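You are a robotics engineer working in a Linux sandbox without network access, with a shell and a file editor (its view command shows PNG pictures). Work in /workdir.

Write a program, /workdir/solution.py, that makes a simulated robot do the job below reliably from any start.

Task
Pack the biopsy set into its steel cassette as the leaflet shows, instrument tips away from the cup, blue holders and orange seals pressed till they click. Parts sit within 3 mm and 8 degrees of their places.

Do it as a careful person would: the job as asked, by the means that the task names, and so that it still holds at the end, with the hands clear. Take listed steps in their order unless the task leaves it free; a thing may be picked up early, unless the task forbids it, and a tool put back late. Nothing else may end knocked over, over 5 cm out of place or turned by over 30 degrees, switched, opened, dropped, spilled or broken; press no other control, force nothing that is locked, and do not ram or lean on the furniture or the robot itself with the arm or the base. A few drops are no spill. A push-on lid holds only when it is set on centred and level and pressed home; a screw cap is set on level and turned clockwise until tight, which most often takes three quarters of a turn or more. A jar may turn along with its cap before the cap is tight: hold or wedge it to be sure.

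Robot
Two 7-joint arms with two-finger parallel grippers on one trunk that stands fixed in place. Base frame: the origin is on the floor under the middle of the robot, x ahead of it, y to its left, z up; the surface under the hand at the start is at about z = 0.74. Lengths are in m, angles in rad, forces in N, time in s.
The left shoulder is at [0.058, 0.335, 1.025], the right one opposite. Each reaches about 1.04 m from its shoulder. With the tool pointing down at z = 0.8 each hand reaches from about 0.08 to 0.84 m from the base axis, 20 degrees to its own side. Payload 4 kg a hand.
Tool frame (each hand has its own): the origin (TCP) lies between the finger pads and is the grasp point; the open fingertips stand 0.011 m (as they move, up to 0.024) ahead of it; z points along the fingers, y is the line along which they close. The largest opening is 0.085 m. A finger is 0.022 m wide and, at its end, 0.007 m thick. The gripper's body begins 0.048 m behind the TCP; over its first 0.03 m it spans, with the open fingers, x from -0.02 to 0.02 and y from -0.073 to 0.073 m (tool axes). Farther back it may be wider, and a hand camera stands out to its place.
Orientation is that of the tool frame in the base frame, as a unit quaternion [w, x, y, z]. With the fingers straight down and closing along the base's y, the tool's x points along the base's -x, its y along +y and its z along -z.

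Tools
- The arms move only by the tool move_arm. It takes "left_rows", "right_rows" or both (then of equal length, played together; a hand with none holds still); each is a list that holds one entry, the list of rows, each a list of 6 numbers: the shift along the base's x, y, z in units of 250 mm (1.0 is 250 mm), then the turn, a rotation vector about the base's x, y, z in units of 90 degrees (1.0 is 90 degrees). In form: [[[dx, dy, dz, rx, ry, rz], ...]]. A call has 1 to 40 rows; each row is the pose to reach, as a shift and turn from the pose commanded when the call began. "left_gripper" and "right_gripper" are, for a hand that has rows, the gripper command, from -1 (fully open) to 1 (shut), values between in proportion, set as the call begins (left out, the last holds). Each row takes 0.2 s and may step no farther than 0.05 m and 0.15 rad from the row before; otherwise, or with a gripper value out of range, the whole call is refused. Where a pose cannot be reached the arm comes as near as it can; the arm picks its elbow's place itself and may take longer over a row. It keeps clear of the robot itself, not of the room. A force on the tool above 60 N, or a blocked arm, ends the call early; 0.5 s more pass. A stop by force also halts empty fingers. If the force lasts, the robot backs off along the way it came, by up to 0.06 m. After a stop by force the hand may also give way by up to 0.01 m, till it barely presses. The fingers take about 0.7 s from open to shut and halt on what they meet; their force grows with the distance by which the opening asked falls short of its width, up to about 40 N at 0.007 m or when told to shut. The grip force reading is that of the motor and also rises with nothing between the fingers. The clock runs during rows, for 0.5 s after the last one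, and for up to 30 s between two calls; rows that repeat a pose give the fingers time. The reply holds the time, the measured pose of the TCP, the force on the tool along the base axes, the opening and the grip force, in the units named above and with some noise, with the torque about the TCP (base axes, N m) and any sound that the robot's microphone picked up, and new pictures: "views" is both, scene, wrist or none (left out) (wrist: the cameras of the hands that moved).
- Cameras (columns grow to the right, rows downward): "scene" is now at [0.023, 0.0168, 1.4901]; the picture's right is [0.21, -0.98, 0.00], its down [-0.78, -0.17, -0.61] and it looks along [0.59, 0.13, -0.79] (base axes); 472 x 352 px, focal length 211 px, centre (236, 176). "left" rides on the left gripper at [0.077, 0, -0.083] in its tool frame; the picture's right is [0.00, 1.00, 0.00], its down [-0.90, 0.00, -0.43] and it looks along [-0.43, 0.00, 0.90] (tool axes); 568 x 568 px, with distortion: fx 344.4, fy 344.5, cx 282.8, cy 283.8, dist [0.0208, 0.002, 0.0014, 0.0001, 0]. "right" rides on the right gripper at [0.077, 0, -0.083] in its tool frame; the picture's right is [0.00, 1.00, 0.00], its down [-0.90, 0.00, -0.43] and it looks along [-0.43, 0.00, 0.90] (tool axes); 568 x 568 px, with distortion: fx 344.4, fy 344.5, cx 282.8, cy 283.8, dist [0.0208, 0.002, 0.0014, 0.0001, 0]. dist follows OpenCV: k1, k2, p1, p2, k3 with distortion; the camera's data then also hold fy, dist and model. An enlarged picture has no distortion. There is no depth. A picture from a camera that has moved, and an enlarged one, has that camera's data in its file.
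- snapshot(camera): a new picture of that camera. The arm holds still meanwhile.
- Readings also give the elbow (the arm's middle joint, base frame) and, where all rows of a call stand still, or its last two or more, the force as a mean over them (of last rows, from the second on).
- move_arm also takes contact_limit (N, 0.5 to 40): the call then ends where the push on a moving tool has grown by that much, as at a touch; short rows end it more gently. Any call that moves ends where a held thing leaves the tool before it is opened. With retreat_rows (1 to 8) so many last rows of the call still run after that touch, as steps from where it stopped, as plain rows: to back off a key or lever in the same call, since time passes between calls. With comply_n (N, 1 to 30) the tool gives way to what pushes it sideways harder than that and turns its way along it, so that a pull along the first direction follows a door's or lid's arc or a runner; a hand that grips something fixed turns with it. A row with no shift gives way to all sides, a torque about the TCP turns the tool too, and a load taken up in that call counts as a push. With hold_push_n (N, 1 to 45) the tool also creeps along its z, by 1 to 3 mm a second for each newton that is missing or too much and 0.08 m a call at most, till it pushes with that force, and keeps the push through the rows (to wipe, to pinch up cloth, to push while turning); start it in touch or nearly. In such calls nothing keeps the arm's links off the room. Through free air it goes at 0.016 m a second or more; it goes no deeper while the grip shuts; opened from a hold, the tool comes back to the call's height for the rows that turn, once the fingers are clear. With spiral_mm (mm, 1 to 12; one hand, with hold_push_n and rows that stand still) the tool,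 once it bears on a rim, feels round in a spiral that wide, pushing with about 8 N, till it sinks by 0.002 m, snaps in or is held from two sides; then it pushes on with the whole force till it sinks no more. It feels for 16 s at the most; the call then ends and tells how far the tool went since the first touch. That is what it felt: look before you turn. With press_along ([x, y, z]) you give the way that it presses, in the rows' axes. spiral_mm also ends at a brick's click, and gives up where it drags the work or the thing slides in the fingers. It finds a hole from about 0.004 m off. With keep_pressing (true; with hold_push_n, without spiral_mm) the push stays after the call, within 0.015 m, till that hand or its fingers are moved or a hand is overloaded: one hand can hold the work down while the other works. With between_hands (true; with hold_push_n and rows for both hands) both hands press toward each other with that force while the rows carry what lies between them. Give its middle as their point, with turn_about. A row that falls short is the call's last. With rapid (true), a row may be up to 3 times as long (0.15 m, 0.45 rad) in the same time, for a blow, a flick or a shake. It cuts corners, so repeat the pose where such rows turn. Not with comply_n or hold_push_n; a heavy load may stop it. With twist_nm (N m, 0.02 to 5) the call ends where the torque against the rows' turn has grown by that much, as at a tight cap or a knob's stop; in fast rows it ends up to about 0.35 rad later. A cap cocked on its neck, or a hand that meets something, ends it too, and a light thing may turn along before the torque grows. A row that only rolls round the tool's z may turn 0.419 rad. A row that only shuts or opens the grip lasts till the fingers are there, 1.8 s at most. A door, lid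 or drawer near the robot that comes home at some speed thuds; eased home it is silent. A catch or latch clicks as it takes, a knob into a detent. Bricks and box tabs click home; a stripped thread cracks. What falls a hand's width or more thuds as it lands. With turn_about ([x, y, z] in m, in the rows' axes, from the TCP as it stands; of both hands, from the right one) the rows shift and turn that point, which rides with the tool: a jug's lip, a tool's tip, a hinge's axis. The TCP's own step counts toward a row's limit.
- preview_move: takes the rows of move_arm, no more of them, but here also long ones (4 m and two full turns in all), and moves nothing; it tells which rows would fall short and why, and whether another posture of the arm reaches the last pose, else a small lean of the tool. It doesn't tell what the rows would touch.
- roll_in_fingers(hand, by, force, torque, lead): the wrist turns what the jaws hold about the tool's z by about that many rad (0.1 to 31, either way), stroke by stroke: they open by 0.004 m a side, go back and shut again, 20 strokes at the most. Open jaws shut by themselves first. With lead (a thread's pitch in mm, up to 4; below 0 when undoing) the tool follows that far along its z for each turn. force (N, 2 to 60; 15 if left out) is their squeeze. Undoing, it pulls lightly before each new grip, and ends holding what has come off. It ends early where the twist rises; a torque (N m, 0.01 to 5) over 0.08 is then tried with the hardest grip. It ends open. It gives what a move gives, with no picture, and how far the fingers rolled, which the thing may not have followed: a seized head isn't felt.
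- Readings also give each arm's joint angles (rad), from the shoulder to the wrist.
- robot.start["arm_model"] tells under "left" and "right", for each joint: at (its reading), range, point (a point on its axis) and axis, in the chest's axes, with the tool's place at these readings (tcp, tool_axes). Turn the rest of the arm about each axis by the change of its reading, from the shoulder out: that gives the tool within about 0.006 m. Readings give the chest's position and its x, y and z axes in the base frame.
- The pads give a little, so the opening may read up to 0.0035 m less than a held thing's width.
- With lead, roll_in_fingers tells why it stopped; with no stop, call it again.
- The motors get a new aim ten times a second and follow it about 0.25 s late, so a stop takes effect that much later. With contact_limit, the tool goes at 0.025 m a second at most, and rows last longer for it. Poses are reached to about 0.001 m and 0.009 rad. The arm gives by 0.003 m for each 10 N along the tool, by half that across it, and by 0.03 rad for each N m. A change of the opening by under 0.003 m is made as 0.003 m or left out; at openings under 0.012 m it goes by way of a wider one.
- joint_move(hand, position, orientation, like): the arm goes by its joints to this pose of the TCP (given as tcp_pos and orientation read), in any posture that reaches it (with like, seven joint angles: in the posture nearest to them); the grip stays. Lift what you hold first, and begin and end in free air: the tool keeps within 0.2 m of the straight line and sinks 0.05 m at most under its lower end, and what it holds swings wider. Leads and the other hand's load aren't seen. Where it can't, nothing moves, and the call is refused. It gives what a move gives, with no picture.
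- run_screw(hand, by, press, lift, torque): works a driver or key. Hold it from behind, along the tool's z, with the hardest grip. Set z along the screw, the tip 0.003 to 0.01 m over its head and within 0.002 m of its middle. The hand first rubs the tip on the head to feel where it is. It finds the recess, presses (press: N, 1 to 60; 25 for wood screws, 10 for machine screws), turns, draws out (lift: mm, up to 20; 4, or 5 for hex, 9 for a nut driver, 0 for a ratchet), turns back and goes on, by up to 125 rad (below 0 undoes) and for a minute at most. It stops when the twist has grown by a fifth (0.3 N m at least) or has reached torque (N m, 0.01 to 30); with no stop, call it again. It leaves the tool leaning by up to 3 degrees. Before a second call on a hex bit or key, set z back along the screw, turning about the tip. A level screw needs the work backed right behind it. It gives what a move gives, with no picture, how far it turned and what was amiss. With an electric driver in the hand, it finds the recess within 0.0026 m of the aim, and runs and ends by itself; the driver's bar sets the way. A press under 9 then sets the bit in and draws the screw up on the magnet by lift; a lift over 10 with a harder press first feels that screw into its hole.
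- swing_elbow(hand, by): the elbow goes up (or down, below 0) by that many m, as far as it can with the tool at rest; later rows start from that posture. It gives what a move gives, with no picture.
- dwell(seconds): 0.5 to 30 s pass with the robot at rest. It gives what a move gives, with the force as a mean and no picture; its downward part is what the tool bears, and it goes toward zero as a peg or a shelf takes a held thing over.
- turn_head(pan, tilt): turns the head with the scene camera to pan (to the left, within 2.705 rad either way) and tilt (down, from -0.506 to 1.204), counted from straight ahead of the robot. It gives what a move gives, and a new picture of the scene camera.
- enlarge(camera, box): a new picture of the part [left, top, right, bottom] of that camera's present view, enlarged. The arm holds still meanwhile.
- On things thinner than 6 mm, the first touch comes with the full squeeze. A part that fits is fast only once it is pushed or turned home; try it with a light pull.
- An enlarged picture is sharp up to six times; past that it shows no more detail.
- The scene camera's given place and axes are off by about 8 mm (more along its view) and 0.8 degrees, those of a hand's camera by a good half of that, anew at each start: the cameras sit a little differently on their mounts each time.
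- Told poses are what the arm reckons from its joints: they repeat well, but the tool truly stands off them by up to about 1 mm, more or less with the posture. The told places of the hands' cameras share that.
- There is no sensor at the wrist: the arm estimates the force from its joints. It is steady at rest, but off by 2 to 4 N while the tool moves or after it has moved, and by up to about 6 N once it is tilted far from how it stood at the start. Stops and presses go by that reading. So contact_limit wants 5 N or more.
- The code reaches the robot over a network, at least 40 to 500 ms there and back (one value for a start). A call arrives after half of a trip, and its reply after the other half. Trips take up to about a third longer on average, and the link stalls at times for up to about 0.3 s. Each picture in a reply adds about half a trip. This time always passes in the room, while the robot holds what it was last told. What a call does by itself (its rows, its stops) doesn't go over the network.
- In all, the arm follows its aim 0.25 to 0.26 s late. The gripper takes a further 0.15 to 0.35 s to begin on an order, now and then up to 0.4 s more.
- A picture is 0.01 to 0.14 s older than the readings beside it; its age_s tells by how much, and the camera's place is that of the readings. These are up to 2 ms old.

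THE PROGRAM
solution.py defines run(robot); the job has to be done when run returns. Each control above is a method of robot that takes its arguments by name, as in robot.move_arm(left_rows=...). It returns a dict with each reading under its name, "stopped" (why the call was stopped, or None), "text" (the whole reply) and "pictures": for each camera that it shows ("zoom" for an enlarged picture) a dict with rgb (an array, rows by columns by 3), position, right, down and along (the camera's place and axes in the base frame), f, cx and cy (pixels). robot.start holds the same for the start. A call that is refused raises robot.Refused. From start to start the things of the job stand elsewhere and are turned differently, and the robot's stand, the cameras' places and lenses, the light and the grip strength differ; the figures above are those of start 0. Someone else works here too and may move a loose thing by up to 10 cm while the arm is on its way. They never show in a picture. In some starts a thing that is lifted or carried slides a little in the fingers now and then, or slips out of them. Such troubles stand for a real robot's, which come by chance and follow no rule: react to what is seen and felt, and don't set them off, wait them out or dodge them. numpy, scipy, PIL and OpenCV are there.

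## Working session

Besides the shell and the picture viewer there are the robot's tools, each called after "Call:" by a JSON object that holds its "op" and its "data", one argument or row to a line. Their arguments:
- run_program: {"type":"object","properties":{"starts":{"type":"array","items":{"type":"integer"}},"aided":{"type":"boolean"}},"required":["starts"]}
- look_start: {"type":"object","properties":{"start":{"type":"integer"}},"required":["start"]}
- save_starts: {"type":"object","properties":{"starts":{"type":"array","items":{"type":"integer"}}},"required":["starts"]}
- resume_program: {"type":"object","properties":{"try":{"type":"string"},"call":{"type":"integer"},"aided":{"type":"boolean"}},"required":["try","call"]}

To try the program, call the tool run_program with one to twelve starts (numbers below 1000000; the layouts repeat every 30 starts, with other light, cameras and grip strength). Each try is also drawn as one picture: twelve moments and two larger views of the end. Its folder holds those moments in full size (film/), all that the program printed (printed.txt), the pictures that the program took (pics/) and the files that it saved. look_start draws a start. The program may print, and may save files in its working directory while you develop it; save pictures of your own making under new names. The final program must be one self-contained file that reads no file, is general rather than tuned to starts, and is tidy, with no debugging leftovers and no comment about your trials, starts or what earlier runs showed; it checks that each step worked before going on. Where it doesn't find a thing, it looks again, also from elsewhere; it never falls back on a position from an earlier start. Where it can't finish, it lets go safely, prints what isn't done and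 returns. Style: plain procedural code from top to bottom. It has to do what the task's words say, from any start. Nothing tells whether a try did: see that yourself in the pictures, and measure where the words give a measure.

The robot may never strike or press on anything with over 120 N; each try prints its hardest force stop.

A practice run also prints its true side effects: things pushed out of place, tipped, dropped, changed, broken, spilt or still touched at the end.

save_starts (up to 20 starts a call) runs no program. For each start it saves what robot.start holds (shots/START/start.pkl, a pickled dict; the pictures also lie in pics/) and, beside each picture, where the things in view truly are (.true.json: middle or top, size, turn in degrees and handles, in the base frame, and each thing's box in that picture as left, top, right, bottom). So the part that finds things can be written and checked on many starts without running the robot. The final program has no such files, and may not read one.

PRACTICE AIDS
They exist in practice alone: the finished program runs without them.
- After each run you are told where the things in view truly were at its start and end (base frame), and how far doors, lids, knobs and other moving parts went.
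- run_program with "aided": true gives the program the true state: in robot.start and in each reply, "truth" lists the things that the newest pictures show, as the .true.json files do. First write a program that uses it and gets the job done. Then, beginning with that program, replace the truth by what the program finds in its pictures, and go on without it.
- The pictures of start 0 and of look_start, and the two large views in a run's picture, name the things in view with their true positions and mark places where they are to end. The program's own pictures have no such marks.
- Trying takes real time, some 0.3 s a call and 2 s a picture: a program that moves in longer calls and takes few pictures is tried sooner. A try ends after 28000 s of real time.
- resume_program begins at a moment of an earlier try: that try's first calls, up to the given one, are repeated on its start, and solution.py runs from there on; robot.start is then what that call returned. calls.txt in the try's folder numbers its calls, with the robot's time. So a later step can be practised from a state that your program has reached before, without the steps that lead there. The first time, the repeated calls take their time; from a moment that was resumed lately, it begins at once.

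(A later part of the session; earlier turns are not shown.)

Call:
{"op": "run_program", "data": {
  "starts": [20,21,22,23,24,25,26,27,28,29],
  "aided": false
}}

```text
start 20: the program ran to its end; ended at 1371 s after 807 calls; force stops 0; side effects: none; picture: runs/048_start20/film.png
truly, at the start (base frame, m): ball probe middle [0.568, 0.154, 0.765], turned 180.0 degrees; blunt obturator middle [0.568, 0.222, 0.765], turned 180.0 degrees; tissue tamper middle [0.568, 0.12, 0.765], turned 180.0 degrees; depth gauge middle [0.567, 0.189, 0.765], turned -180.0 degrees; white guide bush middle [0.778, -0.358, 0.746], turned 3.0 degrees; black guide bush middle [0.779, -0.297, 0.762], turned 174.0 degrees; pink guide bush middle [0.614, -0.417, 0.754], turned -177.0 degrees; small steel cup middle [0.697, -0.23, 0.762], turned -15.0 degrees; steam indicator vial middle [0.877, -0.29, 0.756], turned -110.0 degrees; cassette lid middle [0.552, -0.05, 0.766], turned -90.0 degrees; notched silicone bar middle [0.508, 0.331, 0.746], turned 36.0 degrees; notched silicone bar middle [0.586, 0.333, 0.746], turned 2.0 degrees; silicone guide block middle [0.704, -0.338, 0.755], turned 157.0 degrees; tamper seal middle [0.598, -0.299, 0.756], turned -68.0 degrees; tamper seal middle [0.503, -0.3, 0.756], turned -33.0 degrees; biopsy set board middle [0.635, -0.05, 0.755], turned -90.0 degrees
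truly, at the end (base frame, m): ball probe middle [0.67, -0.006, 0.769], turned -90.0 degrees; blunt obturator middle [0.7, -0.007, 0.769], turned -90.0 degrees; tissue tamper middle [0.73, -0.007, 0.769], turned -90.0 degrees; depth gauge middle [0.76, -0.007, 0.769], turned -90.0 degrees; white guide bush middle [0.665, -0.135, 0.771], turned 157.0 degrees; black guide bush middle [0.69, -0.136, 0.771], turned 171.0 degrees; pink guide bush middle [0.715, -0.136, 0.772], turned -142.0 degrees; small steel cup middle [0.757, -0.125, 0.766], turned -31.0 degrees; steam indicator vial middle [0.694, -0.1, 0.768], turned -123.0 degrees; cassette lid middle [0.716, -0.05, 0.798], turned -90.0 degrees; notched silicone bar middle [0.715, -0.056, 0.764], turned 90.0 degrees; notched silicone bar middle [0.715, 0.028, 0.764], turned 90.0 degrees; silicone guide block middle [0.69, -0.136, 0.76], turned 90.0 degrees; tamper seal middle [0.714, -0.18, 0.8], turned -178.0 degrees
Mishap with the white bush: the fingers missed it
The set is packed and sealed.

start 21: the program ran to its end; ended at 1220 s after 720 calls; force stops 0; side effects: none; picture: runs/048_start21/film.png
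truly, at the start (base frame, m): ball probe middle [0.568, 0.154, 0.765], turned 180.0 degrees; blunt obturator middle [0.568, 0.222, 0.765], turned 180.0 degrees; tissue tamper middle [0.568, 0.12, 0.765], turned 180.0 degrees; depth gauge middle [0.567, 0.189, 0.765], turned -180.0 degrees; white guide bush middle [0.66, -0.275, 0.762], turned -90.0 degrees; black guide bush middle [0.683, -0.349, 0.754], turned -150.0 degrees; pink guide bush middle [0.868, -0.367, 0.754], turned -98.0 degrees; small steel cup middle [0.543, -0.29, 0.762], turned -150.0 degrees; steam indicator vial middle [0.454, -0.173, 0.756], turned 92.0 degrees; cassette lid middle [0.552, -0.05, 0.766], turned -90.0 degrees; notched silicone bar middle [0.812, 0.218, 0.753], turned 0.0 degrees; notched silicone bar middle [0.725, 0.15, 0.759], turned -90.0 degrees; silicone guide block middle [0.745, -0.305, 0.755], turned -90.0 degrees; tamper seal middle [0.524, -0.378, 0.748], turned -177.0 degrees; tamper seal middle [0.453, -0.227, 0.751], turned -120.0 degrees; biopsy set board middle [0.635, -0.05, 0.755], turned -90.0 degrees
truly, at the end (base frame, m): ball probe middle [0.67, -0.007, 0.769], turned -90.0 degrees; blunt obturator middle [0.7, -0.007, 0.769], turned -90.0 degrees; tissue tamper middle [0.73, -0.006, 0.769], turned -90.0 degrees; depth gauge middle [0.76, -0.006, 0.769], turned -90.0 degrees; white guide bush middle [0.666, -0.135, 0.771], turned -90.0 degrees; black guide bush middle [0.691, -0.135, 0.771], turned -119.0 degrees; small steel cup middle [0.757, -0.124, 0.766], turned 166.0 degrees; steam indicator vial middle [0.695, -0.099, 0.768], turned 144.0 degrees; cassette lid middle [0.716, -0.05, 0.798], turned -90.0 degrees; notched silicone bar middle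 [0.715, 0.028, 0.764], turned 90.0 degrees; notched silicone bar middle [0.715, -0.056, 0.764], turned -91.0 degrees; silicone guide block middle [0.69, -0.136, 0.76], turned -90.0 degrees; tamper seal middle [0.714, -0.18, 0.8], turned -162.0 degrees
The set is packed and sealed.

start 22: the program ran to its end; ended at 1483 s after 822 calls; force stops 0; side effects: none; picture: runs/048_start22/film.png
truly, at the start (base frame, m): ball probe middle [0.518, 0.204, 0.765], turned 180.0 degrees; blunt obturator middle [0.518, 0.272, 0.765], turned 180.0 degrees; tissue tamper middle [0.518, 0.17, 0.765], turned 180.0 degrees; depth gauge middle [0.517, 0.239, 0.765], turned -180.0 degrees; white guide bush middle [0.61, -0.225, 0.762], turned -90.0 degrees; black guide bush middle [0.664, -0.31, 0.746], turned 174.0 degrees; pink guide bush middle [0.46, -0.248, 0.762], turned 138.0 degrees; small steel cup middle [0.578, -0.334, 0.754], turned 102.0 degrees; steam indicator vial middle [0.386, -0.054, 0.756], turned 54.0 degrees; cassette lid middle [0.502, 0.0, 0.766], turned -90.0 degrees; notched silicone bar middle [0.716, 0.231, 0.754], turned -47.0 degrees; notched silicone bar middle [0.546, 0.37, 0.746], turned -41.0 degrees; silicone guide block middle [0.671, -0.236, 0.755], turned -95.0 degrees; tamper seal middle [0.424, -0.249, 0.756], turned 138.0 degrees; tamper seal middle [0.518, -0.381, 0.748], turned -151.0 degrees; biopsy set board middle [0.585, 0.0, 0.755], turned -90.0 degrees
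truly, at the end (base frame, m): ball probe middle [0.62, 0.043, 0.769], turned -90.0 degrees; blunt obturator middle [0.65, 0.043, 0.769], turned -91.0 degrees; tissue tamper middle [0.681, 0.043, 0.769], turned -90.0 degrees; depth gauge middle [0.711, 0.043, 0.769], turned -90.0 degrees; white guide bush middle [0.615, -0.086, 0.771], turned -113.0 degrees; black guide bush middle [0.64, -0.086, 0.771], turned -82.0 degrees; pink guide bush middle [0.666, -0.086, 0.771], turned -143.0 degrees; small steel cup middle [0.706, -0.075, 0.766], turned 58.0 degrees; steam indicator vial middle [0.644, -0.051, 0.768], turned 22.0 degrees; cassette lid middle [0.665, -0.001, 0.798], turned -90.0 degrees; notched silicone bar middle [0.665, -0.006, 0.764], turned -90.0 degrees; notched silicone bar middle [0.665, 0.078, 0.764], turned 89.0 degrees; silicone guide block middle [0.64, -0.086, 0.76], turned -90.0 degrees; tamper seal middle [0.664, -0.13, 0.8], turned -29.0 degrees
Mishap with the bar: it has slid in the fingers
Mishap with the bar: it has slid in the fingers
Mishap with the bar: it has slid in the fingers
The set is packed and sealed.

start 23: the program ran to its end; ended at 1602 s after 801 calls; force stops 0; side effects: none; picture: runs/048_start23/film.png
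truly, at the start (base frame, m): ball probe middle [0.518, 0.254, 0.765], turned 180.0 degrees; blunt obturator middle [0.518, 0.322, 0.765], turned 180.0 degrees; tissue tamper middle [0.518, 0.22, 0.765], turned 180.0 degrees; depth gauge middle [0.517, 0.289, 0.765], turned -180.0 degrees; white guide bush middle [0.633, -0.257, 0.746], turned -10.0 degrees; black guide bush middle [0.61, -0.215, 0.762], turned -90.0 degrees; pink guide bush middle [0.394, 0.043, 0.754], turned -157.0 degrees; small steel cup middle [0.603, -0.302, 0.754], turned 136.0 degrees; steam indicator vial middle [0.638, -0.168, 0.764], turned 163.0 degrees; cassette lid middle [0.502, 0.05, 0.766], turned -90.0 degrees; notched silicone bar middle [0.675, 0.3, 0.759], turned -90.0 degrees; notched silicone bar middle [0.652, 0.373, 0.751], turned 90.0 degrees; silicone guide block middle [0.722, -0.203, 0.755], turned 127.0 degrees; tamper seal middle [0.494, -0.28, 0.748], turned -28.0 degrees; tamper seal middle [0.423, -0.293, 0.748], turned -99.0 degrees; biopsy set board middle [0.585, 0.05, 0.755], turned -90.0 degrees
truly, at the end (base frame, m): ball probe middle [0.62, 0.094, 0.769], turned -90.0 degrees; blunt obturator middle [0.65, 0.093, 0.769], turned -90.0 degrees; tissue tamper middle [0.68, 0.093, 0.769], turned -90.0 degrees; depth gauge middle [0.711, 0.093, 0.769], turned -90.0 degrees; white guide bush middle [0.615, -0.036, 0.771], turned 24.0 degrees; black guide bush middle [0.641, -0.036, 0.771], turned -97.0 degrees; pink guide bush middle [0.665, -0.036, 0.771], turned 128.0 degrees; small steel cup middle [0.707, -0.024, 0.766], turned -164.0 degrees; steam indicator vial middle [0.645, 0.0, 0.768], turned 177.0 degrees; cassette lid middle [0.665, 0.05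, 0.798], turned -90.0 degrees; notched silicone bar middle [0.665, 0.128, 0.764], turned -90.0 degrees; notched silicone bar middle [0.665, 0.044, 0.764], turned 90.0 degrees; silicone guide block middle [0.64, -0.036, 0.76], turned 90.0 degrees; tamper seal middle [0.664, -0.08, 0.8], turned -176.0 degrees
Mishap with the bar: it has slid in the fingers
Mishap with the seal: it is no longer there
The set is packed and sealed.

start 24: the program ran to its end; ended at 1177 s after 672 calls; force stops 0; side effects: none; picture: runs/048_start24/film.png
truly, at the start (base frame, m): ball probe middle [0.468, 0.204, 0.765], turned 180.0 degrees; blunt obturator middle [0.468, 0.272, 0.765], turned 180.0 degrees; tissue tamper middle [0.468, 0.17, 0.765], turned 180.0 degrees; depth gauge middle [0.467, 0.239, 0.765], turned -180.0 degrees; white guide bush middle [0.581, -0.25, 0.762], turned 116.0 degrees; black guide bush middle [0.672, -0.289, 0.762], turned 157.0 degrees; pink guide bush middle [0.43, -0.225, 0.762], turned 64.0 degrees; small steel cup middle [0.733, -0.304, 0.754], turned 109.0 degrees; steam indicator vial middle [0.363, -0.37, 0.756], turned 65.0 degrees; cassette lid middle [0.452, 0.0, 0.766], turned -90.0 degrees; notched silicone bar middle [0.561, 0.421, 0.746], turned -65.0 degrees; notched silicone bar middle [0.625, 0.2, 0.759], turned -90.0 degrees; silicone guide block middle [0.645, -0.255, 0.755], turned -90.0 degrees; tamper seal middle [0.676, -0.344, 0.748], turned 177.0 degrees; tamper seal middle [0.335, 0.018, 0.748], turned 110.0 degrees; biopsy set board middle [0.535, 0.0, 0.755], turned -90.0 degrees
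truly, at the end (base frame, m): ball probe middle [0.571, 0.043, 0.769], turned -90.0 degrees; blunt obturator middle [0.6, 0.044, 0.769], turned -90.0 degrees; tissue tamper middle [0.629, 0.043, 0.769], turned -90.0 degrees; depth gauge middle [0.659, 0.043, 0.769], turned -90.0 degrees; white guide bush middle [0.566, -0.085, 0.771], turned 113.0 degrees; black guide bush middle [0.59, -0.085, 0.771], turned 172.0 degrees; pink guide bush middle [0.615, -0.086, 0.771], turned 99.0 degrees; small steel cup middle [0.657, -0.074, 0.766], turned 122.0 degrees; steam indicator vial middle [0.594, -0.05, 0.768], turned 108.0 degrees; cassette lid middle [0.615, 0.0, 0.798], turned -90.0 degrees; notched silicone bar middle [0.615, 0.078, 0.764], turned 90.0 degrees; notched silicone bar middle [0.615, -0.006, 0.764], turned -90.0 degrees; silicone guide block middle [0.59, -0.086, 0.76], turned -90.0 degrees; tamper seal middle [0.614, -0.13, 0.8], turned -165.0 degrees; tamper seal middle [0.616, 0.13, 0.8], turned 25.0 degrees
The set is packed and sealed.

start 25: the program ran to its end; ended at 1311 s after 721 calls; force stops 0; side effects: none; picture: runs/048_start25/film.png
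truly, at the start (base frame, m): ball probe middle [0.518, 0.154, 0.765], turned 180.0 degrees; blunt obturator middle [0.518, 0.222, 0.765], turned 180.0 degrees; tissue tamper middle [0.518, 0.12, 0.765], turned 180.0 degrees; depth gauge middle [0.517, 0.189, 0.765], turned -180.0 degrees; white guide bush middle [0.659, -0.333, 0.762], turned -130.0 degrees; black guide bush middle [0.657, -0.273, 0.762], turned -100.0 degrees; pink guide bush middle [0.59, -0.374, 0.754], turned -82.0 degrees; small steel cup middle [0.561, -0.316, 0.762], turned -50.0 degrees; steam indicator vial middle [0.464, -0.337, 0.764], turned 147.0 degrees; cassette lid middle [0.502, -0.05, 0.766], turned -90.0 degrees; notched silicone bar middle [0.515, 0.278, 0.746], turned -90.0 degrees; notched silicone bar middle [0.731, 0.224, 0.754], turned -113.0 degrees; silicone guide block middle [0.727, -0.334, 0.755], turned -7.0 degrees; tamper seal middle [0.39, -0.045, 0.748], turned 42.0 degrees; tamper seal middle [0.793, -0.358, 0.748], turned 177.0 degrees; biopsy set board middle [0.585, -0.05, 0.755], turned -90.0 degrees
truly, at the end (base frame, m): ball probe middle [0.619, -0.005, 0.769], turned -90.0 degrees; blunt obturator middle [0.65, -0.005, 0.769], turned -90.0 degrees; tissue tamper middle [0.68, -0.006, 0.769], turned -90.0 degrees; depth gauge middle [0.709, -0.005, 0.769], turned -90.0 degrees; white guide bush middle [0.615, -0.134, 0.771], turned -114.0 degrees; black guide bush middle [0.64, -0.135, 0.771], turned -99.0 degrees; pink guide bush middle [0.666, -0.135, 0.771], turned -52.0 degrees; small steel cup middle [0.707, -0.123, 0.766], turned -91.0 degrees; steam indicator vial middle [0.644, -0.099, 0.768], turned -122.0 degrees; cassette lid middle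 [0.664, -0.049, 0.798], turned -90.0 degrees; notched silicone bar middle [0.665, 0.029, 0.764], turned 90.0 degrees; notched silicone bar middle [0.665, -0.055, 0.764], turned 90.0 degrees; silicone guide block middle [0.64, -0.135, 0.76], turned -90.0 degrees; tamper seal middle [0.665, 0.081, 0.8], turned 39.0 degrees; tamper seal middle [0.664, -0.179, 0.8], turned -144.0 degrees
Mishap with the bar: it has slid in the fingers
The set is packed and sealed.

start 26: the program ran to its end; ended at 1188 s after 704 calls; force stops 0; side effects: none; picture: runs/048_start26/film.png
truly, at the start (base frame, m): ball probe middle [0.468, 0.154, 0.765], turned 180.0 degrees; blunt obturator middle [0.468, 0.222, 0.765], turned 180.0 degrees; tissue tamper middle [0.468, 0.12, 0.765], turned 180.0 degrees; depth gauge middle [0.467, 0.189, 0.765], turned -180.0 degrees; white guide bush middle [0.56, -0.275, 0.762], turned -90.0 degrees; black guide bush middle [0.56, -0.315, 0.762], turned -90.0 degrees; pink guide bush middle [0.791, -0.314, 0.754], turned -41.0 degrees; small steel cup middle [0.408, -0.421, 0.754], turned -35.0 degrees; steam indicator vial middle [0.739, -0.334, 0.756], turned 66.0 degrees; cassette lid middle [0.452, -0.05, 0.766], turned -90.0 degrees; notched silicone bar middle [0.757, 0.272, 0.746], turned -143.0 degrees; notched silicone bar middle [0.625, 0.15, 0.759], turned -90.0 degrees; silicone guide block middle [0.632, -0.349, 0.754], turned -134.0 degrees; tamper seal middle [0.481, -0.395, 0.748], turned -44.0 degrees; tamper seal middle [0.484, -0.3, 0.756], turned -1.0 degrees; biopsy set board middle [0.535, -0.05, 0.755], turned -90.0 degrees
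truly, at the end (base frame, m): ball probe middle [0.571, -0.006, 0.769], turned -90.0 degrees; blunt obturator middle [0.6, -0.007, 0.769], turned -90.0 degrees; tissue tamper middle [0.631, -0.007, 0.769], turned -90.0 degrees; depth gauge middle [0.66, -0.007, 0.769], turned -90.0 degrees; white guide bush middle [0.566, -0.135, 0.771], turned -111.0 degrees; black guide bush middle [0.59, -0.136, 0.772], turned -53.0 degrees; pink guide bush middle [0.616, -0.136, 0.771], turned -67.0 degrees; small steel cup middle [0.657, -0.124, 0.766], turned 99.0 degrees; steam indicator vial middle [0.594, -0.099, 0.768], turned 127.0 degrees; cassette lid middle [0.615, -0.051, 0.798], turned -91.0 degrees; notched silicone bar middle [0.615, 0.028, 0.764], turned 90.0 degrees; notched silicone bar middle [0.615, -0.056, 0.764], turned -91.0 degrees; silicone guide block middle [0.59, -0.136, 0.76], turned -91.0 degrees; tamper seal middle [0.614, -0.18, 0.8], turned -28.0 degrees
The set is packed and sealed.

start 27: the program ran to its end; ended at 1514 s after 782 calls; force stops 0; side effects: none; picture: runs/048_start27/film.png
truly, at the start (base frame, m): ball probe middle [0.568, 0.204, 0.765], turned 180.0 degrees; blunt obturator middle [0.568, 0.272, 0.765], turned 180.0 degrees; tissue tamper middle [0.568, 0.17, 0.765], turned 180.0 degrees; depth gauge middle [0.567, 0.239, 0.765], turned -180.0 degrees; white guide bush middle [0.66, -0.225, 0.762], turned -90.0 degrees; black guide bush middle [0.718, -0.223, 0.762], turned 0.0 degrees; pink guide bush middle [0.736, -0.183, 0.762], turned 149.0 degrees; small steel cup middle [0.865, -0.326, 0.754], turned 7.0 degrees; steam indicator vial middle [0.796, -0.199, 0.764], turned -45.0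 degrees; cassette lid middle [0.552, 0.0, 0.766], turned -90.0 degrees; notched silicone bar middle [0.765, 0.294, 0.754], turned 90.0 degrees; notched silicone bar middle [0.61, 0.373, 0.746], turned 94.0 degrees; silicone guide block middle [0.697, -0.284, 0.755], turned -5.0 degrees; tamper seal middle [0.601, -0.356, 0.748], turned 147.0 degrees; tamper seal middle [0.44, -0.018, 0.748], turned 17.0 degrees; biopsy set board middle [0.635, 0.0, 0.755], turned -90.0 degrees
truly, at the end (base frame, m): ball probe middle [0.671, 0.044, 0.769], turned -90.0 degrees; blunt obturator middle [0.701, 0.044, 0.769], turned -90.0 degrees; tissue tamper middle [0.731, 0.044, 0.769], turned -90.0 degrees; depth gauge middle [0.761, 0.043, 0.769], turned -90.0 degrees; white guide bush middle [0.666, -0.085, 0.772], turned -114.0 degrees; black guide bush middle [0.691, -0.085, 0.771], turned -7.0 degrees; pink guide bush middle [0.716, -0.085, 0.771], turned 149.0 degrees; small steel cup middle [0.757, -0.073, 0.766], turned 5.0 degrees; steam indicator vial middle [0.695, -0.05, 0.768], turned -45.0 degrees; cassette lid middle [0.715, 0.0, 0.798], turned -90.0 degrees; notched silicone bar middle [0.716, 0.078, 0.764], turned -90.0 degrees; notched silicone bar middle [0.715, -0.006, 0.764], turned 90.0 degrees; silicone guide block middle [0.691, -0.086, 0.76], turned -90.0 degrees; tamper seal middle [0.715, -0.13, 0.8], turned 87.0 degrees
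Mishap with the white bush: it slipped out of the fingers
The set is packed and sealed.

start 28: the program ran to its end; ended at 1406 s after 794 calls; force stops 0; side effects: none; picture: runs/048_start28/film.png
truly, at the start (base frame, m): ball probe middle [0.568, 0.204, 0.765], turned 180.0 degrees; blunt obturator middle [0.568, 0.272, 0.765], turned 180.0 degrees; tissue tamper middle [0.568, 0.17, 0.765], turned 180.0 degrees; depth gauge middle [0.567, 0.239, 0.765], turned -180.0 degrees; white guide bush middle [0.66, -0.225, 0.762], turned -90.0 degrees; black guide bush middle [0.742, -0.315, 0.746], turned -172.0 degrees; pink guide bush middle [0.527, -0.231, 0.762], turned -37.0 degrees; small steel cup middle [0.618, -0.333, 0.754], turned -11.0 degrees; steam indicator vial middle [0.433, -0.083, 0.756], turned 147.0 degrees; cassette lid middle [0.552, 0.0, 0.766], turned -90.0 degrees; notched silicone bar middle [0.556, 0.379, 0.746], turned 19.0 degrees; notched silicone bar middle [0.741, 0.317, 0.751], turned 90.0 degrees; silicone guide block middle [0.745, -0.255, 0.755], turned -90.0 degrees; tamper seal middle [0.725, -0.346, 0.748], turned -46.0 degrees; tamper seal middle [0.478, -0.343, 0.748], turned 4.0 degrees; biopsy set board middle [0.635, 0.0, 0.755], turned -90.0 degrees
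truly, at the end (base frame, m): ball probe middle [0.67, 0.044, 0.769], turned -90.0 degrees; blunt obturator middle [0.7, 0.042, 0.769], turned -90.0 degrees; tissue tamper middle [0.73, 0.042, 0.769], turned -90.0 degrees; depth gauge middle [0.76, 0.043, 0.769], turned -90.0 degrees; white guide bush middle [0.666, -0.087, 0.771], turned -112.0 degrees; black guide bush middle [0.69, -0.087, 0.771], turned 177.0 degrees; pink guide bush middle [0.715, -0.087, 0.771], turned -5.0 degrees; small steel cup middle [0.757, -0.075, 0.766], turned -40.0 degrees; steam indicator vial middle [0.695, -0.051, 0.768], turned -154.0 degrees; cassette lid middle [0.715, -0.001, 0.798], turned -90.0 degrees; notched silicone bar middle [0.715, 0.077, 0.764], turned 90.0 degrees; notched silicone bar middle [0.715, -0.007, 0.764], turned 90.0 degrees; silicone guide block middle [0.69, -0.087, 0.76], turned -90.0 degrees; tamper seal middle [0.714, -0.131, 0.8], turned 0.0 degrees
Mishap with the purple gauge: it has slid in the fingers
The set is packed and sealed.

start 29: the program ran to its end; ended at 502 s after 265 calls; force stops 0; side effects: none; picture: runs/048_start29/film.png
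truly, at the start (base frame, m): ball probe middle [0.568, 0.154, 0.765], turned 180.0 degrees; blunt obturator middle [0.568, 0.222, 0.765], turned 180.0 degrees; tissue tamper middle [0.568, 0.12, 0.765], turned 180.0 degrees; depth gauge middle [0.567, 0.189, 0.765], turned -180.0 degrees; white guide bush middle [0.66, -0.275, 0.762], turned -90.0 degrees; black guide bush middle [0.721, -0.355, 0.746], turned -13.0 degrees; pink guide bush middle [0.433, -0.355, 0.754], turned -69.0 degrees; small steel cup middle [0.903, -0.294, 0.754], turned -101.0 degrees; steam indicator vial middle [0.584, -0.441, 0.756], turned -125.0 degrees; cassette lid middle [0.552, -0.05, 0.766], turned -90.0 degrees; notched silicone bar middle [0.842, 0.256, 0.746], turned 177.0 degrees; notched silicone bar middle [0.703, 0.288, 0.746], turned -63.0 degrees; silicone guide block middle [0.745, -0.305, 0.755], turned -90.0 degrees; tamper seal middle [0.755, -0.417, 0.748], turned 149.0 degrees; tamper seal middle [0.71, -0.444, 0.748], turned -114.0 degrees; biopsy set board middle [0.635, -0.05, 0.755], turned -90.0 degrees
truly, at the end (base frame, m): ball probe middle [0.568, 0.154, 0.765], turned 180.0 degrees; blunt obturator middle [0.568, 0.222, 0.765], turned -180.0 degrees; tissue tamper middle [0.568, 0.12, 0.765], turned -180.0 degrees; depth gauge middle [0.568, 0.189, 0.765], turned -180.0 degrees; white guide bush middle [0.66, -0.275, 0.762], turned -90.0 degrees; pink guide bush middle [0.433, -0.355, 0.754], turned -69.0 degrees; small steel cup middle [0.903, -0.294, 0.754], turned -101.0 degrees; cassette lid middle [0.552, -0.05, 0.766], turned -90.0 degrees; notched silicone bar middle [0.851, 0.256, 0.746], turned 171.0 degrees; notched silicone bar middle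 [0.715, 0.028, 0.764], turned -90.0 degrees; silicone guide block middle [0.691, -0.136, 0.76], turned -90.0 degrees
Mishap with the bar: the fingers missed it
Mishap with the bar: no grip reaches it
Mishap with the bar: no grip reaches it
Mishap with the bar: no grip reaches it
Mishap with the bar: no grip reaches it
Mishap with the bar: no grip reaches it
Mishap with the bar: no grip reaches it
Mishap with the bar: no grip reaches it
Mishap with the bar: no grip reaches it
Mishap with the bar: no grip reaches it
Mishap with the bar: no grip reaches it
Mishap with the bar: no grip reaches it
Mishap with the bar: no grip reaches it
Stopped, bar: no grip reaches it
Not done: bar, purple gauge, green tamper, yellow obturator, red probe, white bush, black bush, pink bush, vial, cup, lid, seal, seal
```

View /workdir/runs/048_start29/film.png

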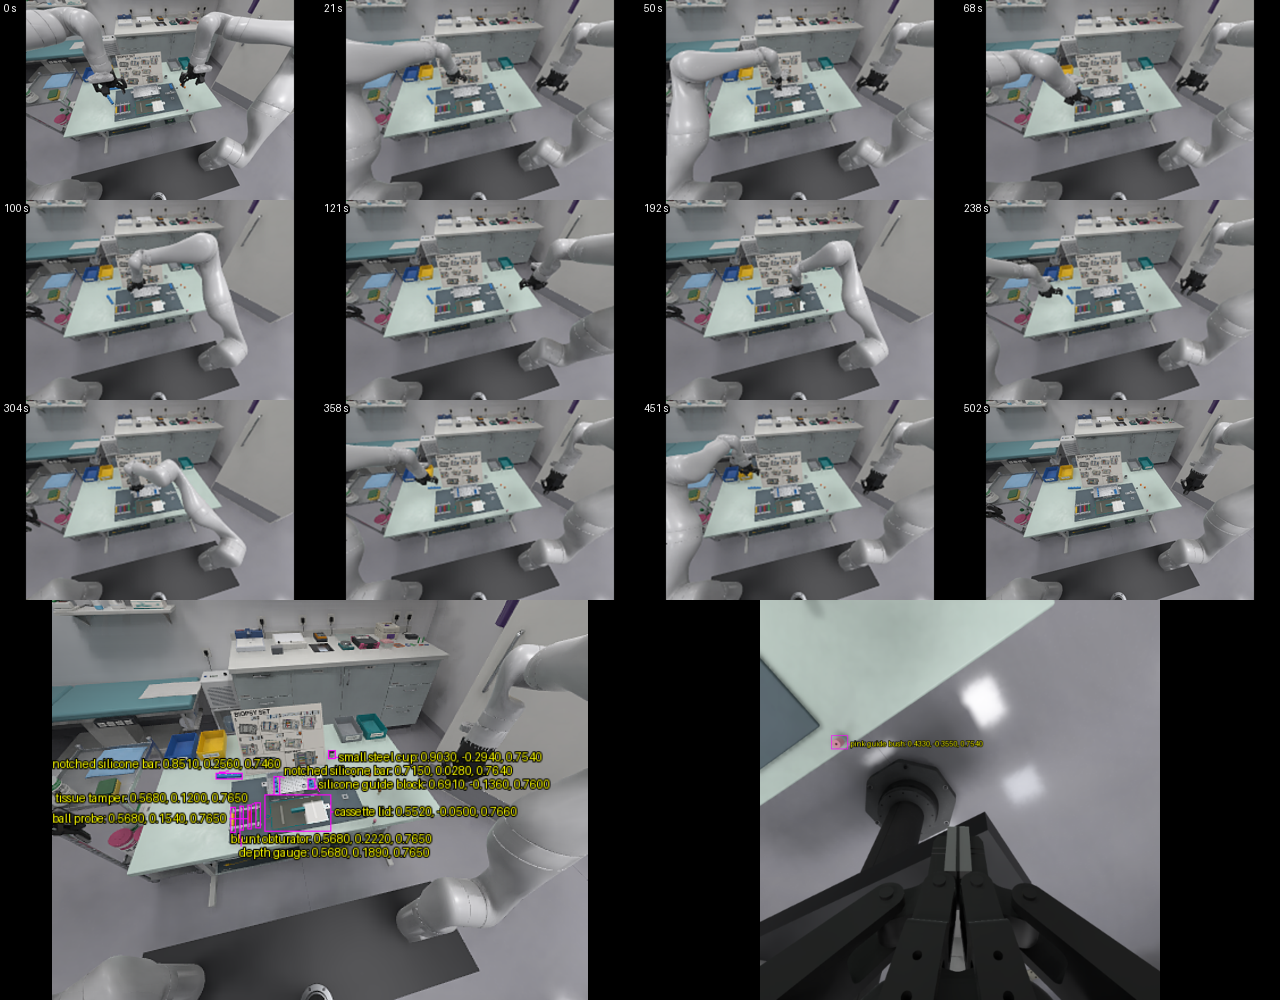

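View /workdir/runs/048_start21/film.png

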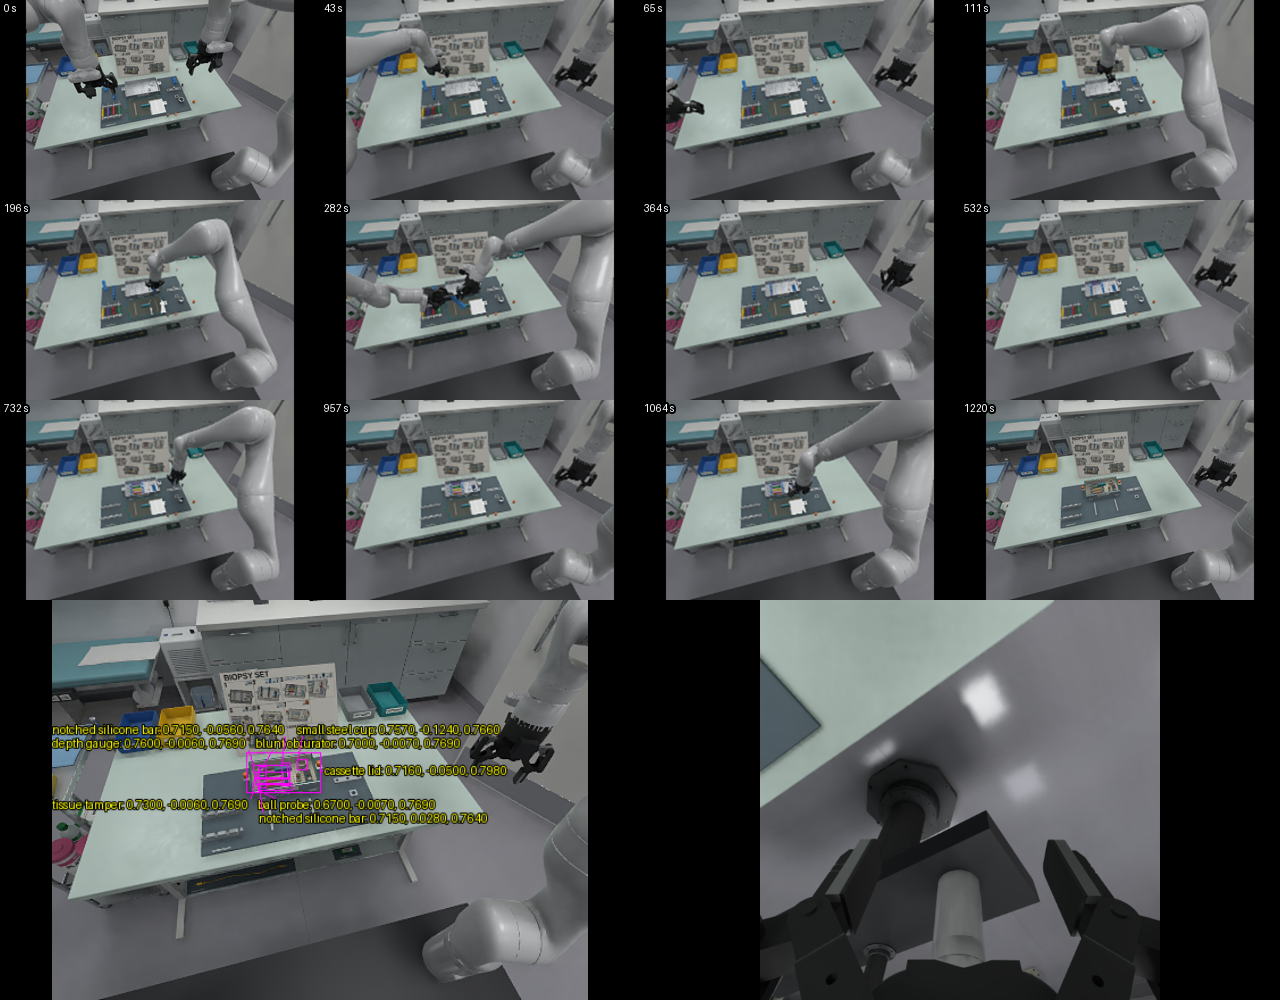

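```bash
cd /workdir; ls runs/048_start29 runs/048_start29/pics | head -120 | tr '\n' ' '; sed -n 150,200p runs/048_start29/calls.txt | cut -c1-160
```

```text
runs/048_start29: calls.txt film film.png pics printed.txt solution.py  runs/048_start29/pics: 000_left.json 000_left.png 000_right.json 000_right.png 000_scene.json 000_scene.png 008_zoom.json 008_zoom.png 012_zoom.json 012_zoom.png 015_zoom.json 015_zoom.png 019_zoom.json 019_zoom.png 023_zoom.json 023_zoom.png 026_zoom.json 026_zoom.png 030_zoom.json 030_zoom.png 033_zoom.json 033_zoom.png 037_zoom.json 037_zoom.png 041_zoom.json 041_zoom.png 045_zoom.json 045_zoom.png 048_zoom.json 048_zoom.png 052_zoom.json 052_zoom.png 057_zoom.json 057_zoom.png 061_zoom.json 061_zoom.png 064_zoom.json 064_zoom.png 068_zoom.json 068_zoom.png 071_zoom.json 071_zoom.png 075_zoom.json 075_zoom.png 078_zoom.json 078_zoom.png 082_zoom.json 082_zoom.png 086_zoom.json 086_zoom.png 089_zoom.json 089_zoom.png 093_zoom.json 093_zoom.png 096_zoom.json 096_zoom.png 100_zoom.json 100_zoom.png 103_zoom.json 103_zoom.png 107_zoom.json 107_zoom.png 115_zoom.json 115_zoom.png 117_zoom.json 117_zoom.png 134_zoom.json 134_zoom.png 137_zoom.json 137_zoom.png 141_zoom.json 141_zoom.png 152_zoom.json 152_zoom.png 155_zoom.json 155_zoom.png 160_zoom.json 160_zoom.png 171_zoom.json 171_zoom.png 175_zoom.json 175_zoom.png 187_zoom.json 187_zoom.png 189_zoom.json 189_zoom.png 206_zoom.json 206_zoom.png 209_zoom.json 209_zoom.png 225_zoom.json 225_zoom.png 229_zoom.json 229_zoom.png 232_zoom.json 232_zoom.png 235_zoom.json 235_zoom.png 239_zoom.json 239_zoom.png 242_zoom.json 242_zoom.png 245_zoom.json 245_zoom.png 248_zoom.json 248_zoom.png 252_zoom.json 252_zoom.png 255_zoom.json 255_zoom.png 258_zoom.json 150 281.2 s move_arm
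151 283.6 s move_arm
152 284.7 s move_arm
153 285.8 s move_arm
154 287.6 s move_arm
155 291.7 s move_arm
156 298.8 s move_arm
157 303.7 s move_arm
158 305.0 s dwell
159 305.0 s enlarge
160 306.4 s dwell
161 306.4 s enlarge
162 307.6 s move_arm
163 308.8 s move_arm
164 309.9 s move_arm
165 311.1 s move_arm
166 312.6 s move_arm
167 313.9 s move_arm
168 315.1 s move_arm
169 316.2 s move_arm
170 317.4 s move_arm
171 318.5 s move_arm
172 320.1 s move_arm
173 321.2 s move_arm
174 323.0 s move_arm
175 324.6 s move_arm
176 325.8 s dwell
177 325.9 s enlarge
178 327.7 s move_arm
179 328.9 s dwell
180 329.0 s enlarge
181 331.9 s move_arm
182 333.1 s move_arm
183 334.2 s move_arm
184 335.4 s move_arm
185 336.5 s move_arm
186 338.4 s move_arm
187 339.5 s move_arm
188 340.7 s move_arm
189 341.8 s move_arm
190 343.0 s move_arm
191 344.9 s move_arm
192 350.3 s move_arm
193 354.6 s move_arm
194 355.9 s dwell
195 355.9 s enlarge
196 357.8 s move_arm
197 359.0 s dwell
198 359.1 s enlarge
199 366.3 s move_arm
200 367.5 s dwell
```

```bash
cd /workdir
./build.sh && cat src/c_arm.py
```

```text
1860 solution.py
# ---------------------------------------------------------------- the arms

UPPER_ARM, FOREARM, WRIST = 0.421, 0.3145, 0.3095
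JOINT_SIGNS = {"left": np.array([-1, 1, 1, 1, 1, 1, 1]), "right": np.array([1, 1, -1, 1, -1, 1, -1])}
DOWN = turn(X, 180)


def shoulder(hand):
    return np.array([0.06, 0.335 * SIDE[hand], 1.025])


def other(hand):
    return "left" if hand == "right" else "right"


def nearer_hand(point):
    return "left" if point[1] > 0 else "right"


def tool_from_joints(hand, joints):
    a = joints * JOINT_SIGNS[hand]
    pose = shift(*shoulder(hand))
    for i, link in enumerate((UPPER_ARM, FOREARM, WRIST)):
        pose = pose @ spin(Z * a[2 * i]) @ spin(Y * a[2 * i + 1]) @ shift(z=link)
    return pose @ spin(Z * (a[6] + np.pi))


def postures(hand, tools):
    """Elbow-up joint angles for many tool poses, and how strained each is (inf: out of reach)."""
    span = tools[:, :3, 3] - WRIST * tools[:, :3, 2] - shoulder(hand)
    distance = length(span)
    bend = np.arccos(np.clip((distance ** 2 - UPPER_ARM ** 2 - FOREARM ** 2) / (2 * UPPER_ARM * FOREARM), -1, 1))
    clear_of_trunk = span[:, 0] > 0.14 + 0.55 * np.clip(-span[:, 1] * SIDE[hand] - 0.4, 0, 0.3)
    joints, least = np.zeros((len(tools), 7)), np.full(len(tools), np.inf)
    for swivel in (0 * bend, 0 * bend + 0.6, 0 * bend - 0.6):
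        ahead, aside = FOREARM * np.sin(bend) * np.cos(swivel), FOREARM * np.sin(bend) * np.sin(swivel)
        out = np.sqrt(np.maximum(length(span[:, :2]) ** 2 - aside ** 2, 1e-6))
        pan = np.arctan2(span[:, 1], span[:, 0]) - np.arctan2(aside, out)
        pitch = np.arctan2(out, span[:, 2]) - np.arctan2(ahead, UPPER_ARM + FOREARM * np.cos(bend))
        forearm = Rotation.from_euler("ZYZ", np.c_[pan, pitch, swivel]) * Rotation.from_rotvec(np.outer(bend, Y))
        m = (forearm.inv().as_matrix() @ tools[:, :3, :3] * [-1, -1, 1]).transpose(1, 2, 0)
        twist, roll = np.arctan2(m[1, 2], m[0, 2]), np.arctan2(m[2, 1], -m[2, 0])
        flex = np.arccos(np.clip(m[2, 2], -1, 1))
        excess = np.maximum(np.c_[0.8 - bend, flex - 1.7, 0.5 - flex, abs(twist) - 1.5, abs(roll) - 2.2], 0)
        cost = excess @ [4, 3, 6, 1.5, 2] + 0.4 * abs(swivel) + 0.05 * abs(roll)
        better = (cost < least) & (distance > 0.29) & (distance < 0.72) & clear_of_trunk
        better &= (np.abs(np.c_[flex, twist, roll, pan]) < [1.95, 2.6, 2.8, 1.9]).all(axis=1)
        joints[better], least[better] = np.c_[pan, pitch, swivel, bend, twist, flex, roll][better], cost[better]
    return joints * JOINT_SIGNS[hand], least


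def strain(hand, tool):
    return postures(hand, tool[None])[1][0]


def within_reach(hand, tool):
    """Draws a pose in toward the shoulder where it would stretch the arm straight."""
    span = tool[:3, 3] - WRIST * tool[:3, 2] - shoulder(hand)
    excess = length(span[:2]) - np.sqrt(max(0.722 ** 2 - span[2] ** 2, 0))
    return shift(*-max(excess, 0) * unit(span[:2])) @ tool


def tool_pose(hand):
    w, x, y, z = state["reply"][hand + "_orientation"]
    return shift(*state["reply"][hand + "_tcp_pos"]) @ spin(Rotation.from_quat([x, y, z, w]).as_rotvec())


def opening(hand):
    return state["reply"][hand + "_gripper_width"]


def force(hand):
    return np.array(state["reply"][hand + "_ft_force"])


def held_pose(hand):
    return tool_pose(hand) @ state["held"][hand]["pose"]


def check_grips():
    """Notices a part that has left the fingers, and notes the ground below as the place to look for it."""
    for hand, held in list(state["held"].items()):
        if MM < opening(hand) < held["width"] - 6 * MM:
            state["reply"] = state["robot"].dwell(seconds=1)
            held["width"] = opening(hand)
        if opening(hand) <= MM:
            pose = stood(held["name"], RESTS[KIND[held["name"]]][0][0], middle_of(held["name"], held_pose(hand)))
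            del state["held"][hand]
            if not state["held"]:
                state["loose"].append({"name": held["name"], "pose": pose, "quality": 1, "leeway": 0.1})
                note("LOST", held["name"])  #D
                raise Trouble("it slipped out of the fingers")


def take_reply(hand, reply, target):
    """Keeps the readings and the commanded pose; tells whether the call ran to its end."""
    state["reply"] = reply
    sounds = " ".join(line for line in reply["text"].splitlines() if line.startswith("heard"))
    state["clicks"] += sounds.count("snap") + sounds.count("click") - sounds.count("pop")
    complete = not reply["stopped"] and "out of reach" not in reply["text"]
    state["aim"][hand] = target if complete else tool_pose(hand)
    extra = [l[:230] for l in reply["text"].splitlines() if not l.startswith(("time", "left_", "right_", "chest", "head ", "left joints", "right joints"))]  #D
    note("    ", hand[0], brief(tool_pose(hand) @ DOWN), "err", np.round((tool_pose(hand) - target)[:3, 3] / MM, 1).tolist(), "F", force(hand).tolist(), "w", opening(hand), reply[hand + "_grasp_force"], *extra)  #D
    check_grips()
    return complete


def move(hand, *targets, width=None, step=0.04, rest=0, **options):
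    """Moves in straight lines through the targets; the fingers set off for the width at once."""
    path = [state["aim"][hand]]
    for target in targets or path[:1]:
        last = path[-1]
        way, swing = (target - last)[:3, 3], rotvec(target @ inverse(last))
        count = int(max(length(way) / step, length(swing) / 0.13)) + 1
        path += [placed_at(spin(swing * share) @ last, last[:3, 3] + way * share)
                 for share in np.arange(1, count + 1) / count]
    path += path[-1:] * rest
    if width is not None:
        options[hand + "_gripper"] = float(np.clip(1 - 2 * width / 0.085, -1, 1))
    while len(path) > 1:
        rows = []
        for pose in path[1:41]:
            rows.append([*(pose - path[0])[:3, 3] / 0.25, *rotvec(pose @ inverse(path[0])) / (np.pi / 2)])
            if length(rows[-1][3:]) > 1.5:
                break
        path = path[len(rows):]
        options[hand + "_rows"] = [np.array(rows).tolist()]
        if not take_reply(hand, state["robot"].move_arm(**options), path[0]):
            return False
    return True


def swing_to(hand, target):
    """Goes to a pose in free air by the joints."""
    x, y, z, w = Rotation.from_matrix(target[:3, :3]).as_quat().tolist()
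    reply = state["robot"].joint_move(hand=hand, position=target[:3, 3].tolist(), orientation=[w, x, y, z],
                                      like=postures(hand, target[None])[0][0].tolist())
    return take_reply(hand, reply, target)


def outward(hand, point, lean, roll=0, sideways=0):
    """A tool orientation that leans away from the shoulder, with the camera on the far side."""
    return turn(Z, heading(point - shoulder(hand))) @ turn(Y, -lean) @ turn(X, sideways) @ turn(Z, roll) @ DOWN


# ---------------------------------------------------------------- keeping clear of things

def fingertip(width):
    """How far ahead of the TCP the fingertips stand."""
    return np.interp(width, [0, 0.036, 0.06, 0.085], [0.024, 0.023, 0.019, 0.0108])


def fingers(tool, width):
    return [("finger", tool @ turn(Z, angle) @ shift(0, width / 2, fingertip(width))) for angle in (0, 180)]


def skin(name, spacing):
    """Points spread over the surface of a shape."""
    points = [SHAPES[name]["corners"], SHAPES[name]["edges"][::2, 0]]
    for piece in SHAPES[name]["solids"]:
        ranges = [np.arange(values.min() + spacing / 2, values.max(), spacing) for values in piece["corners"].T]
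        grid = np.stack(np.meshgrid(*ranges), axis=-1).reshape(-1, 3)
        heights = grid @ piece["planes"][:, :3].T + piece["planes"][:, 3]
        height, normal = heights.max(axis=1), piece["planes"][heights.argmax(axis=1), :3]
        points.append((grid - height[:, None] * normal)[(height < 0) & (height > -spacing)])
    return np.vstack(points)


# Close points across the fingertip keep a thin wall from passing between them.
TIP_LINES = [np.linspace((x, *a), (x, *b), 16) * MM
             for x in (-11, 11) for a, b in (((0, 0), (7.5, 0)), ((7, -2), (13.5, -7)))]
FINGER_SKIN, PALM_SKIN = np.vstack([skin("finger", 7 * MM), *TIP_LINES]), skin("palm", 14 * MM)


def gripper_points(width):
    return np.vstack([PALM_SKIN] + [apply(pose, FINGER_SKIN) for _, pose in fingers(np.eye(4), width)])


def fixtures():
    frames = {"table": "board", "board": "board", "floor": "cassette", "walls": "cassette", "leaflet": "leaflet"}
    return [(name, state[frame]) for name, frame in frames.items() if frame in state]


def packed_things():
    return [(name, state["cassette"] @ pose) for name, pose in state["packed"]]


def surroundings(but=None):
    return fixtures() + packed_things() + [(part["name"], part["pose"]) for part in state["loose"] if part is not but]


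def obstacles(things):
    """The things' solids, each drawn down to the ground: bounding boxes and planes."""
    bounds, planes = [], []
    for name, pose in things:
        for piece in SHAPES[name]["solids"]:
            corners, normals = apply(pose, piece["corners"]), piece["planes"][:, :3] @ pose[:3, :3].T
            normals[:, 2] = np.maximum(normals[:, 2], 0)
            normals = np.vstack([unit(normals[length(normals) > 0.05]), Z])
            bounds.append([[*corners.min(axis=0)[:2], 0], corners.max(axis=0)])
            planes.append((normals.T, (corners @ normals.T).max(axis=0)))
    return np.array(bounds).reshape(-1, 2, 3) + [[-15 * MM], [15 * MM]], planes


def gaps(points, solids):
    """How far the points stay from each solid near them; below zero they are inside."""
    bounds, planes = solids
    result = [15 * MM]
    for i in np.flatnonzero(((bounds[:, 0] < points.max(axis=0)) & (bounds[:, 1] > points.min(axis=0))).all(axis=1)):
        near = points[points[:, 2] < bounds[i, 1, 2]]
        near = near[((near > bounds[i, 0]) & (near < bounds[i, 1])).all(axis=1)]
        if len(near):
            result.append((near @ planes[i][0] - planes[i][1]).max(axis=1).min())
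    return np.array(result)


def safe_way(hand, target, width):
    """Waypoints to a pose that turn the tool as its joints would and pass over or in front of things."""
    start = state["aim"][hand]
    begin, end = np.array(state["reply"][hand + "_joint angles"]), postures(hand, target[None])[0][0]
    count = int(max(length((target - start)[:3, 3]) / 0.03, np.abs(end - begin).max() / 0.15,
                    length(rotvec(target @ inverse(start))) / 0.11)) + 2
    first, last = (rotvec(pose @ inverse(tool_from_joints(hand, joints)))
                   for pose, joints in ((start, begin), (target, end)))
    way = np.array([placed_at(spin(first * (1 - s) + last * s) @ tool_from_joints(hand, begin * (1 - s) + end * s),
                              (start * (1 - s) + target * s)[:3, 3]) for s in np.linspace(0, 1, count)])
    body, idle = gripper_points(max(width, opening(hand))), other(hand)
    if hand in state["held"]:
        held = state["held"][hand]
        body = np.vstack([body, apply(held["pose"], SHAPES[held["name"]]["edges"][:, 0])])
    things = surroundings() + [("palm", tool_pose(idle)), *fingers(tool_pose(idle), opening(idle))]
    solids = obstacles(things + ([(state["held"][idle]["name"], held_pose(idle))] if idle in state["held"] else []))
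    for rise, back in sorted(itertools.product(np.arange(0, 0.33, 0.015), (0, 0.06, 0.12, 0.2)), key=sum):
        raised = way.copy()
        raised[:, 2, 3] = np.maximum(way[:, 2, 3], way[:, 2, 3].min() + rise)
        detour = raised.copy()
        detour[:, 0, 3] = np.minimum(way[:, 0, 3], way[:, 0, 3].max() - back)
        path = [within_reach(hand, pose) for pose in (raised[0], *detour, raised[-1])]
        if all(gaps(apply((a + b) / 2, body), solids).min() > 7 * MM and gaps(apply(b, body), solids).min() > 7 * MM
               for a, b in zip(path[:1] + path, path)):
            way = [b for a, b in zip([start] + path, path) if not np.allclose(a, b, atol=1e-5)]
            pauses = [[b] * 2 * int(b[2, 3] > a[2, 3] + 5 * MM) for a, b in ((start, path[0]), (target, path[-1]))]
            return pauses[0] + way + pauses[1] + [target]
    raise Trouble("no clear way")


def travel(hand, target, width=None):
    """Brings a hand through free air to a pose."""
    way = safe_way(hand, target, width or 0)
    if not move(hand, *way, width=width):
        if state["reply"]["stopped"]:
            raise Trouble("stopped on the way")
        note("    short of the way, going by joints")  #D
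        above = shift(z=0.07) @ target
        if not (move(hand, shift(z=0.07) @ tool_pose(hand)) and swing_to(hand, above) and move(hand, target)):
            raise Trouble("out of reach")


def park(hand):
    spot = np.array([0.36, 0.52 * SIDE[hand], 1.03])
    if length(tool_pose(hand)[:3, 3] - spot) > 0.02:
        travel(hand, placed_at(outward(hand, spot, -5), spot))
```

Call:
{"op": "run_program", "data": {
  "starts": [29],
  "aided": true
}}

```text
start 29: the program ran to its end; ended at 1256 s after 786 calls; force stops 0; side effects: none; picture: runs/049_start29/film.png
truly, at the start (base frame, m): ball probe middle [0.568, 0.154, 0.765], turned 180.0 degrees; blunt obturator middle [0.568, 0.222, 0.765], turned 180.0 degrees; tissue tamper middle [0.568, 0.12, 0.765], turned 180.0 degrees; depth gauge middle [0.567, 0.189, 0.765], turned -180.0 degrees; white guide bush middle [0.66, -0.275, 0.762], turned -90.0 degrees; black guide bush middle [0.721, -0.355, 0.746], turned -13.0 degrees; pink guide bush middle [0.433, -0.355, 0.754], turned -69.0 degrees; small steel cup middle [0.903, -0.294, 0.754], turned -101.0 degrees; steam indicator vial middle [0.584, -0.441, 0.756], turned -125.0 degrees; cassette lid middle [0.552, -0.05, 0.766], turned -90.0 degrees; notched silicone bar middle [0.842, 0.256, 0.746], turned 177.0 degrees; notched silicone bar middle [0.703, 0.288, 0.746], turned -63.0 degrees; silicone guide block middle [0.745, -0.305, 0.755], turned -90.0 degrees; tamper seal middle [0.755, -0.417, 0.748], turned 149.0 degrees; tamper seal middle [0.71, -0.444, 0.748], turned -114.0 degrees; biopsy set board middle [0.635, -0.05, 0.755], turned -90.0 degrees
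truly, at the end (base frame, m): ball probe middle [0.67, -0.006, 0.769], turned -90.0 degrees; blunt obturator middle [0.7, -0.007, 0.769], turned -90.0 degrees; tissue tamper middle [0.73, -0.007, 0.769], turned -91.0 degrees; depth gauge middle [0.76, -0.006, 0.769], turned -91.0 degrees; white guide bush middle [0.666, -0.135, 0.771], turned -91.0 degrees; black guide bush middle [0.69, -0.136, 0.771], turned -9.0 degrees; pink guide bush middle [0.715, -0.136, 0.771], turned -143.0 degrees; small steel cup middle [0.757, -0.124, 0.766], turned -148.0 degrees; cassette lid middle [0.715, -0.05, 0.798], turned -90.0 degrees; notched silicone bar middle [0.715, 0.028, 0.764], turned -90.0 degrees; notched silicone bar middle [0.715, -0.056, 0.764], turned -90.0 degrees; silicone guide block middle [0.69, -0.136, 0.76], turned -90.0 degrees; tamper seal middle [0.714, -0.18, 0.8], turned -64.0 degrees
Mishap with the bar: it has slid in the fingers
The set is packed and sealed.
```

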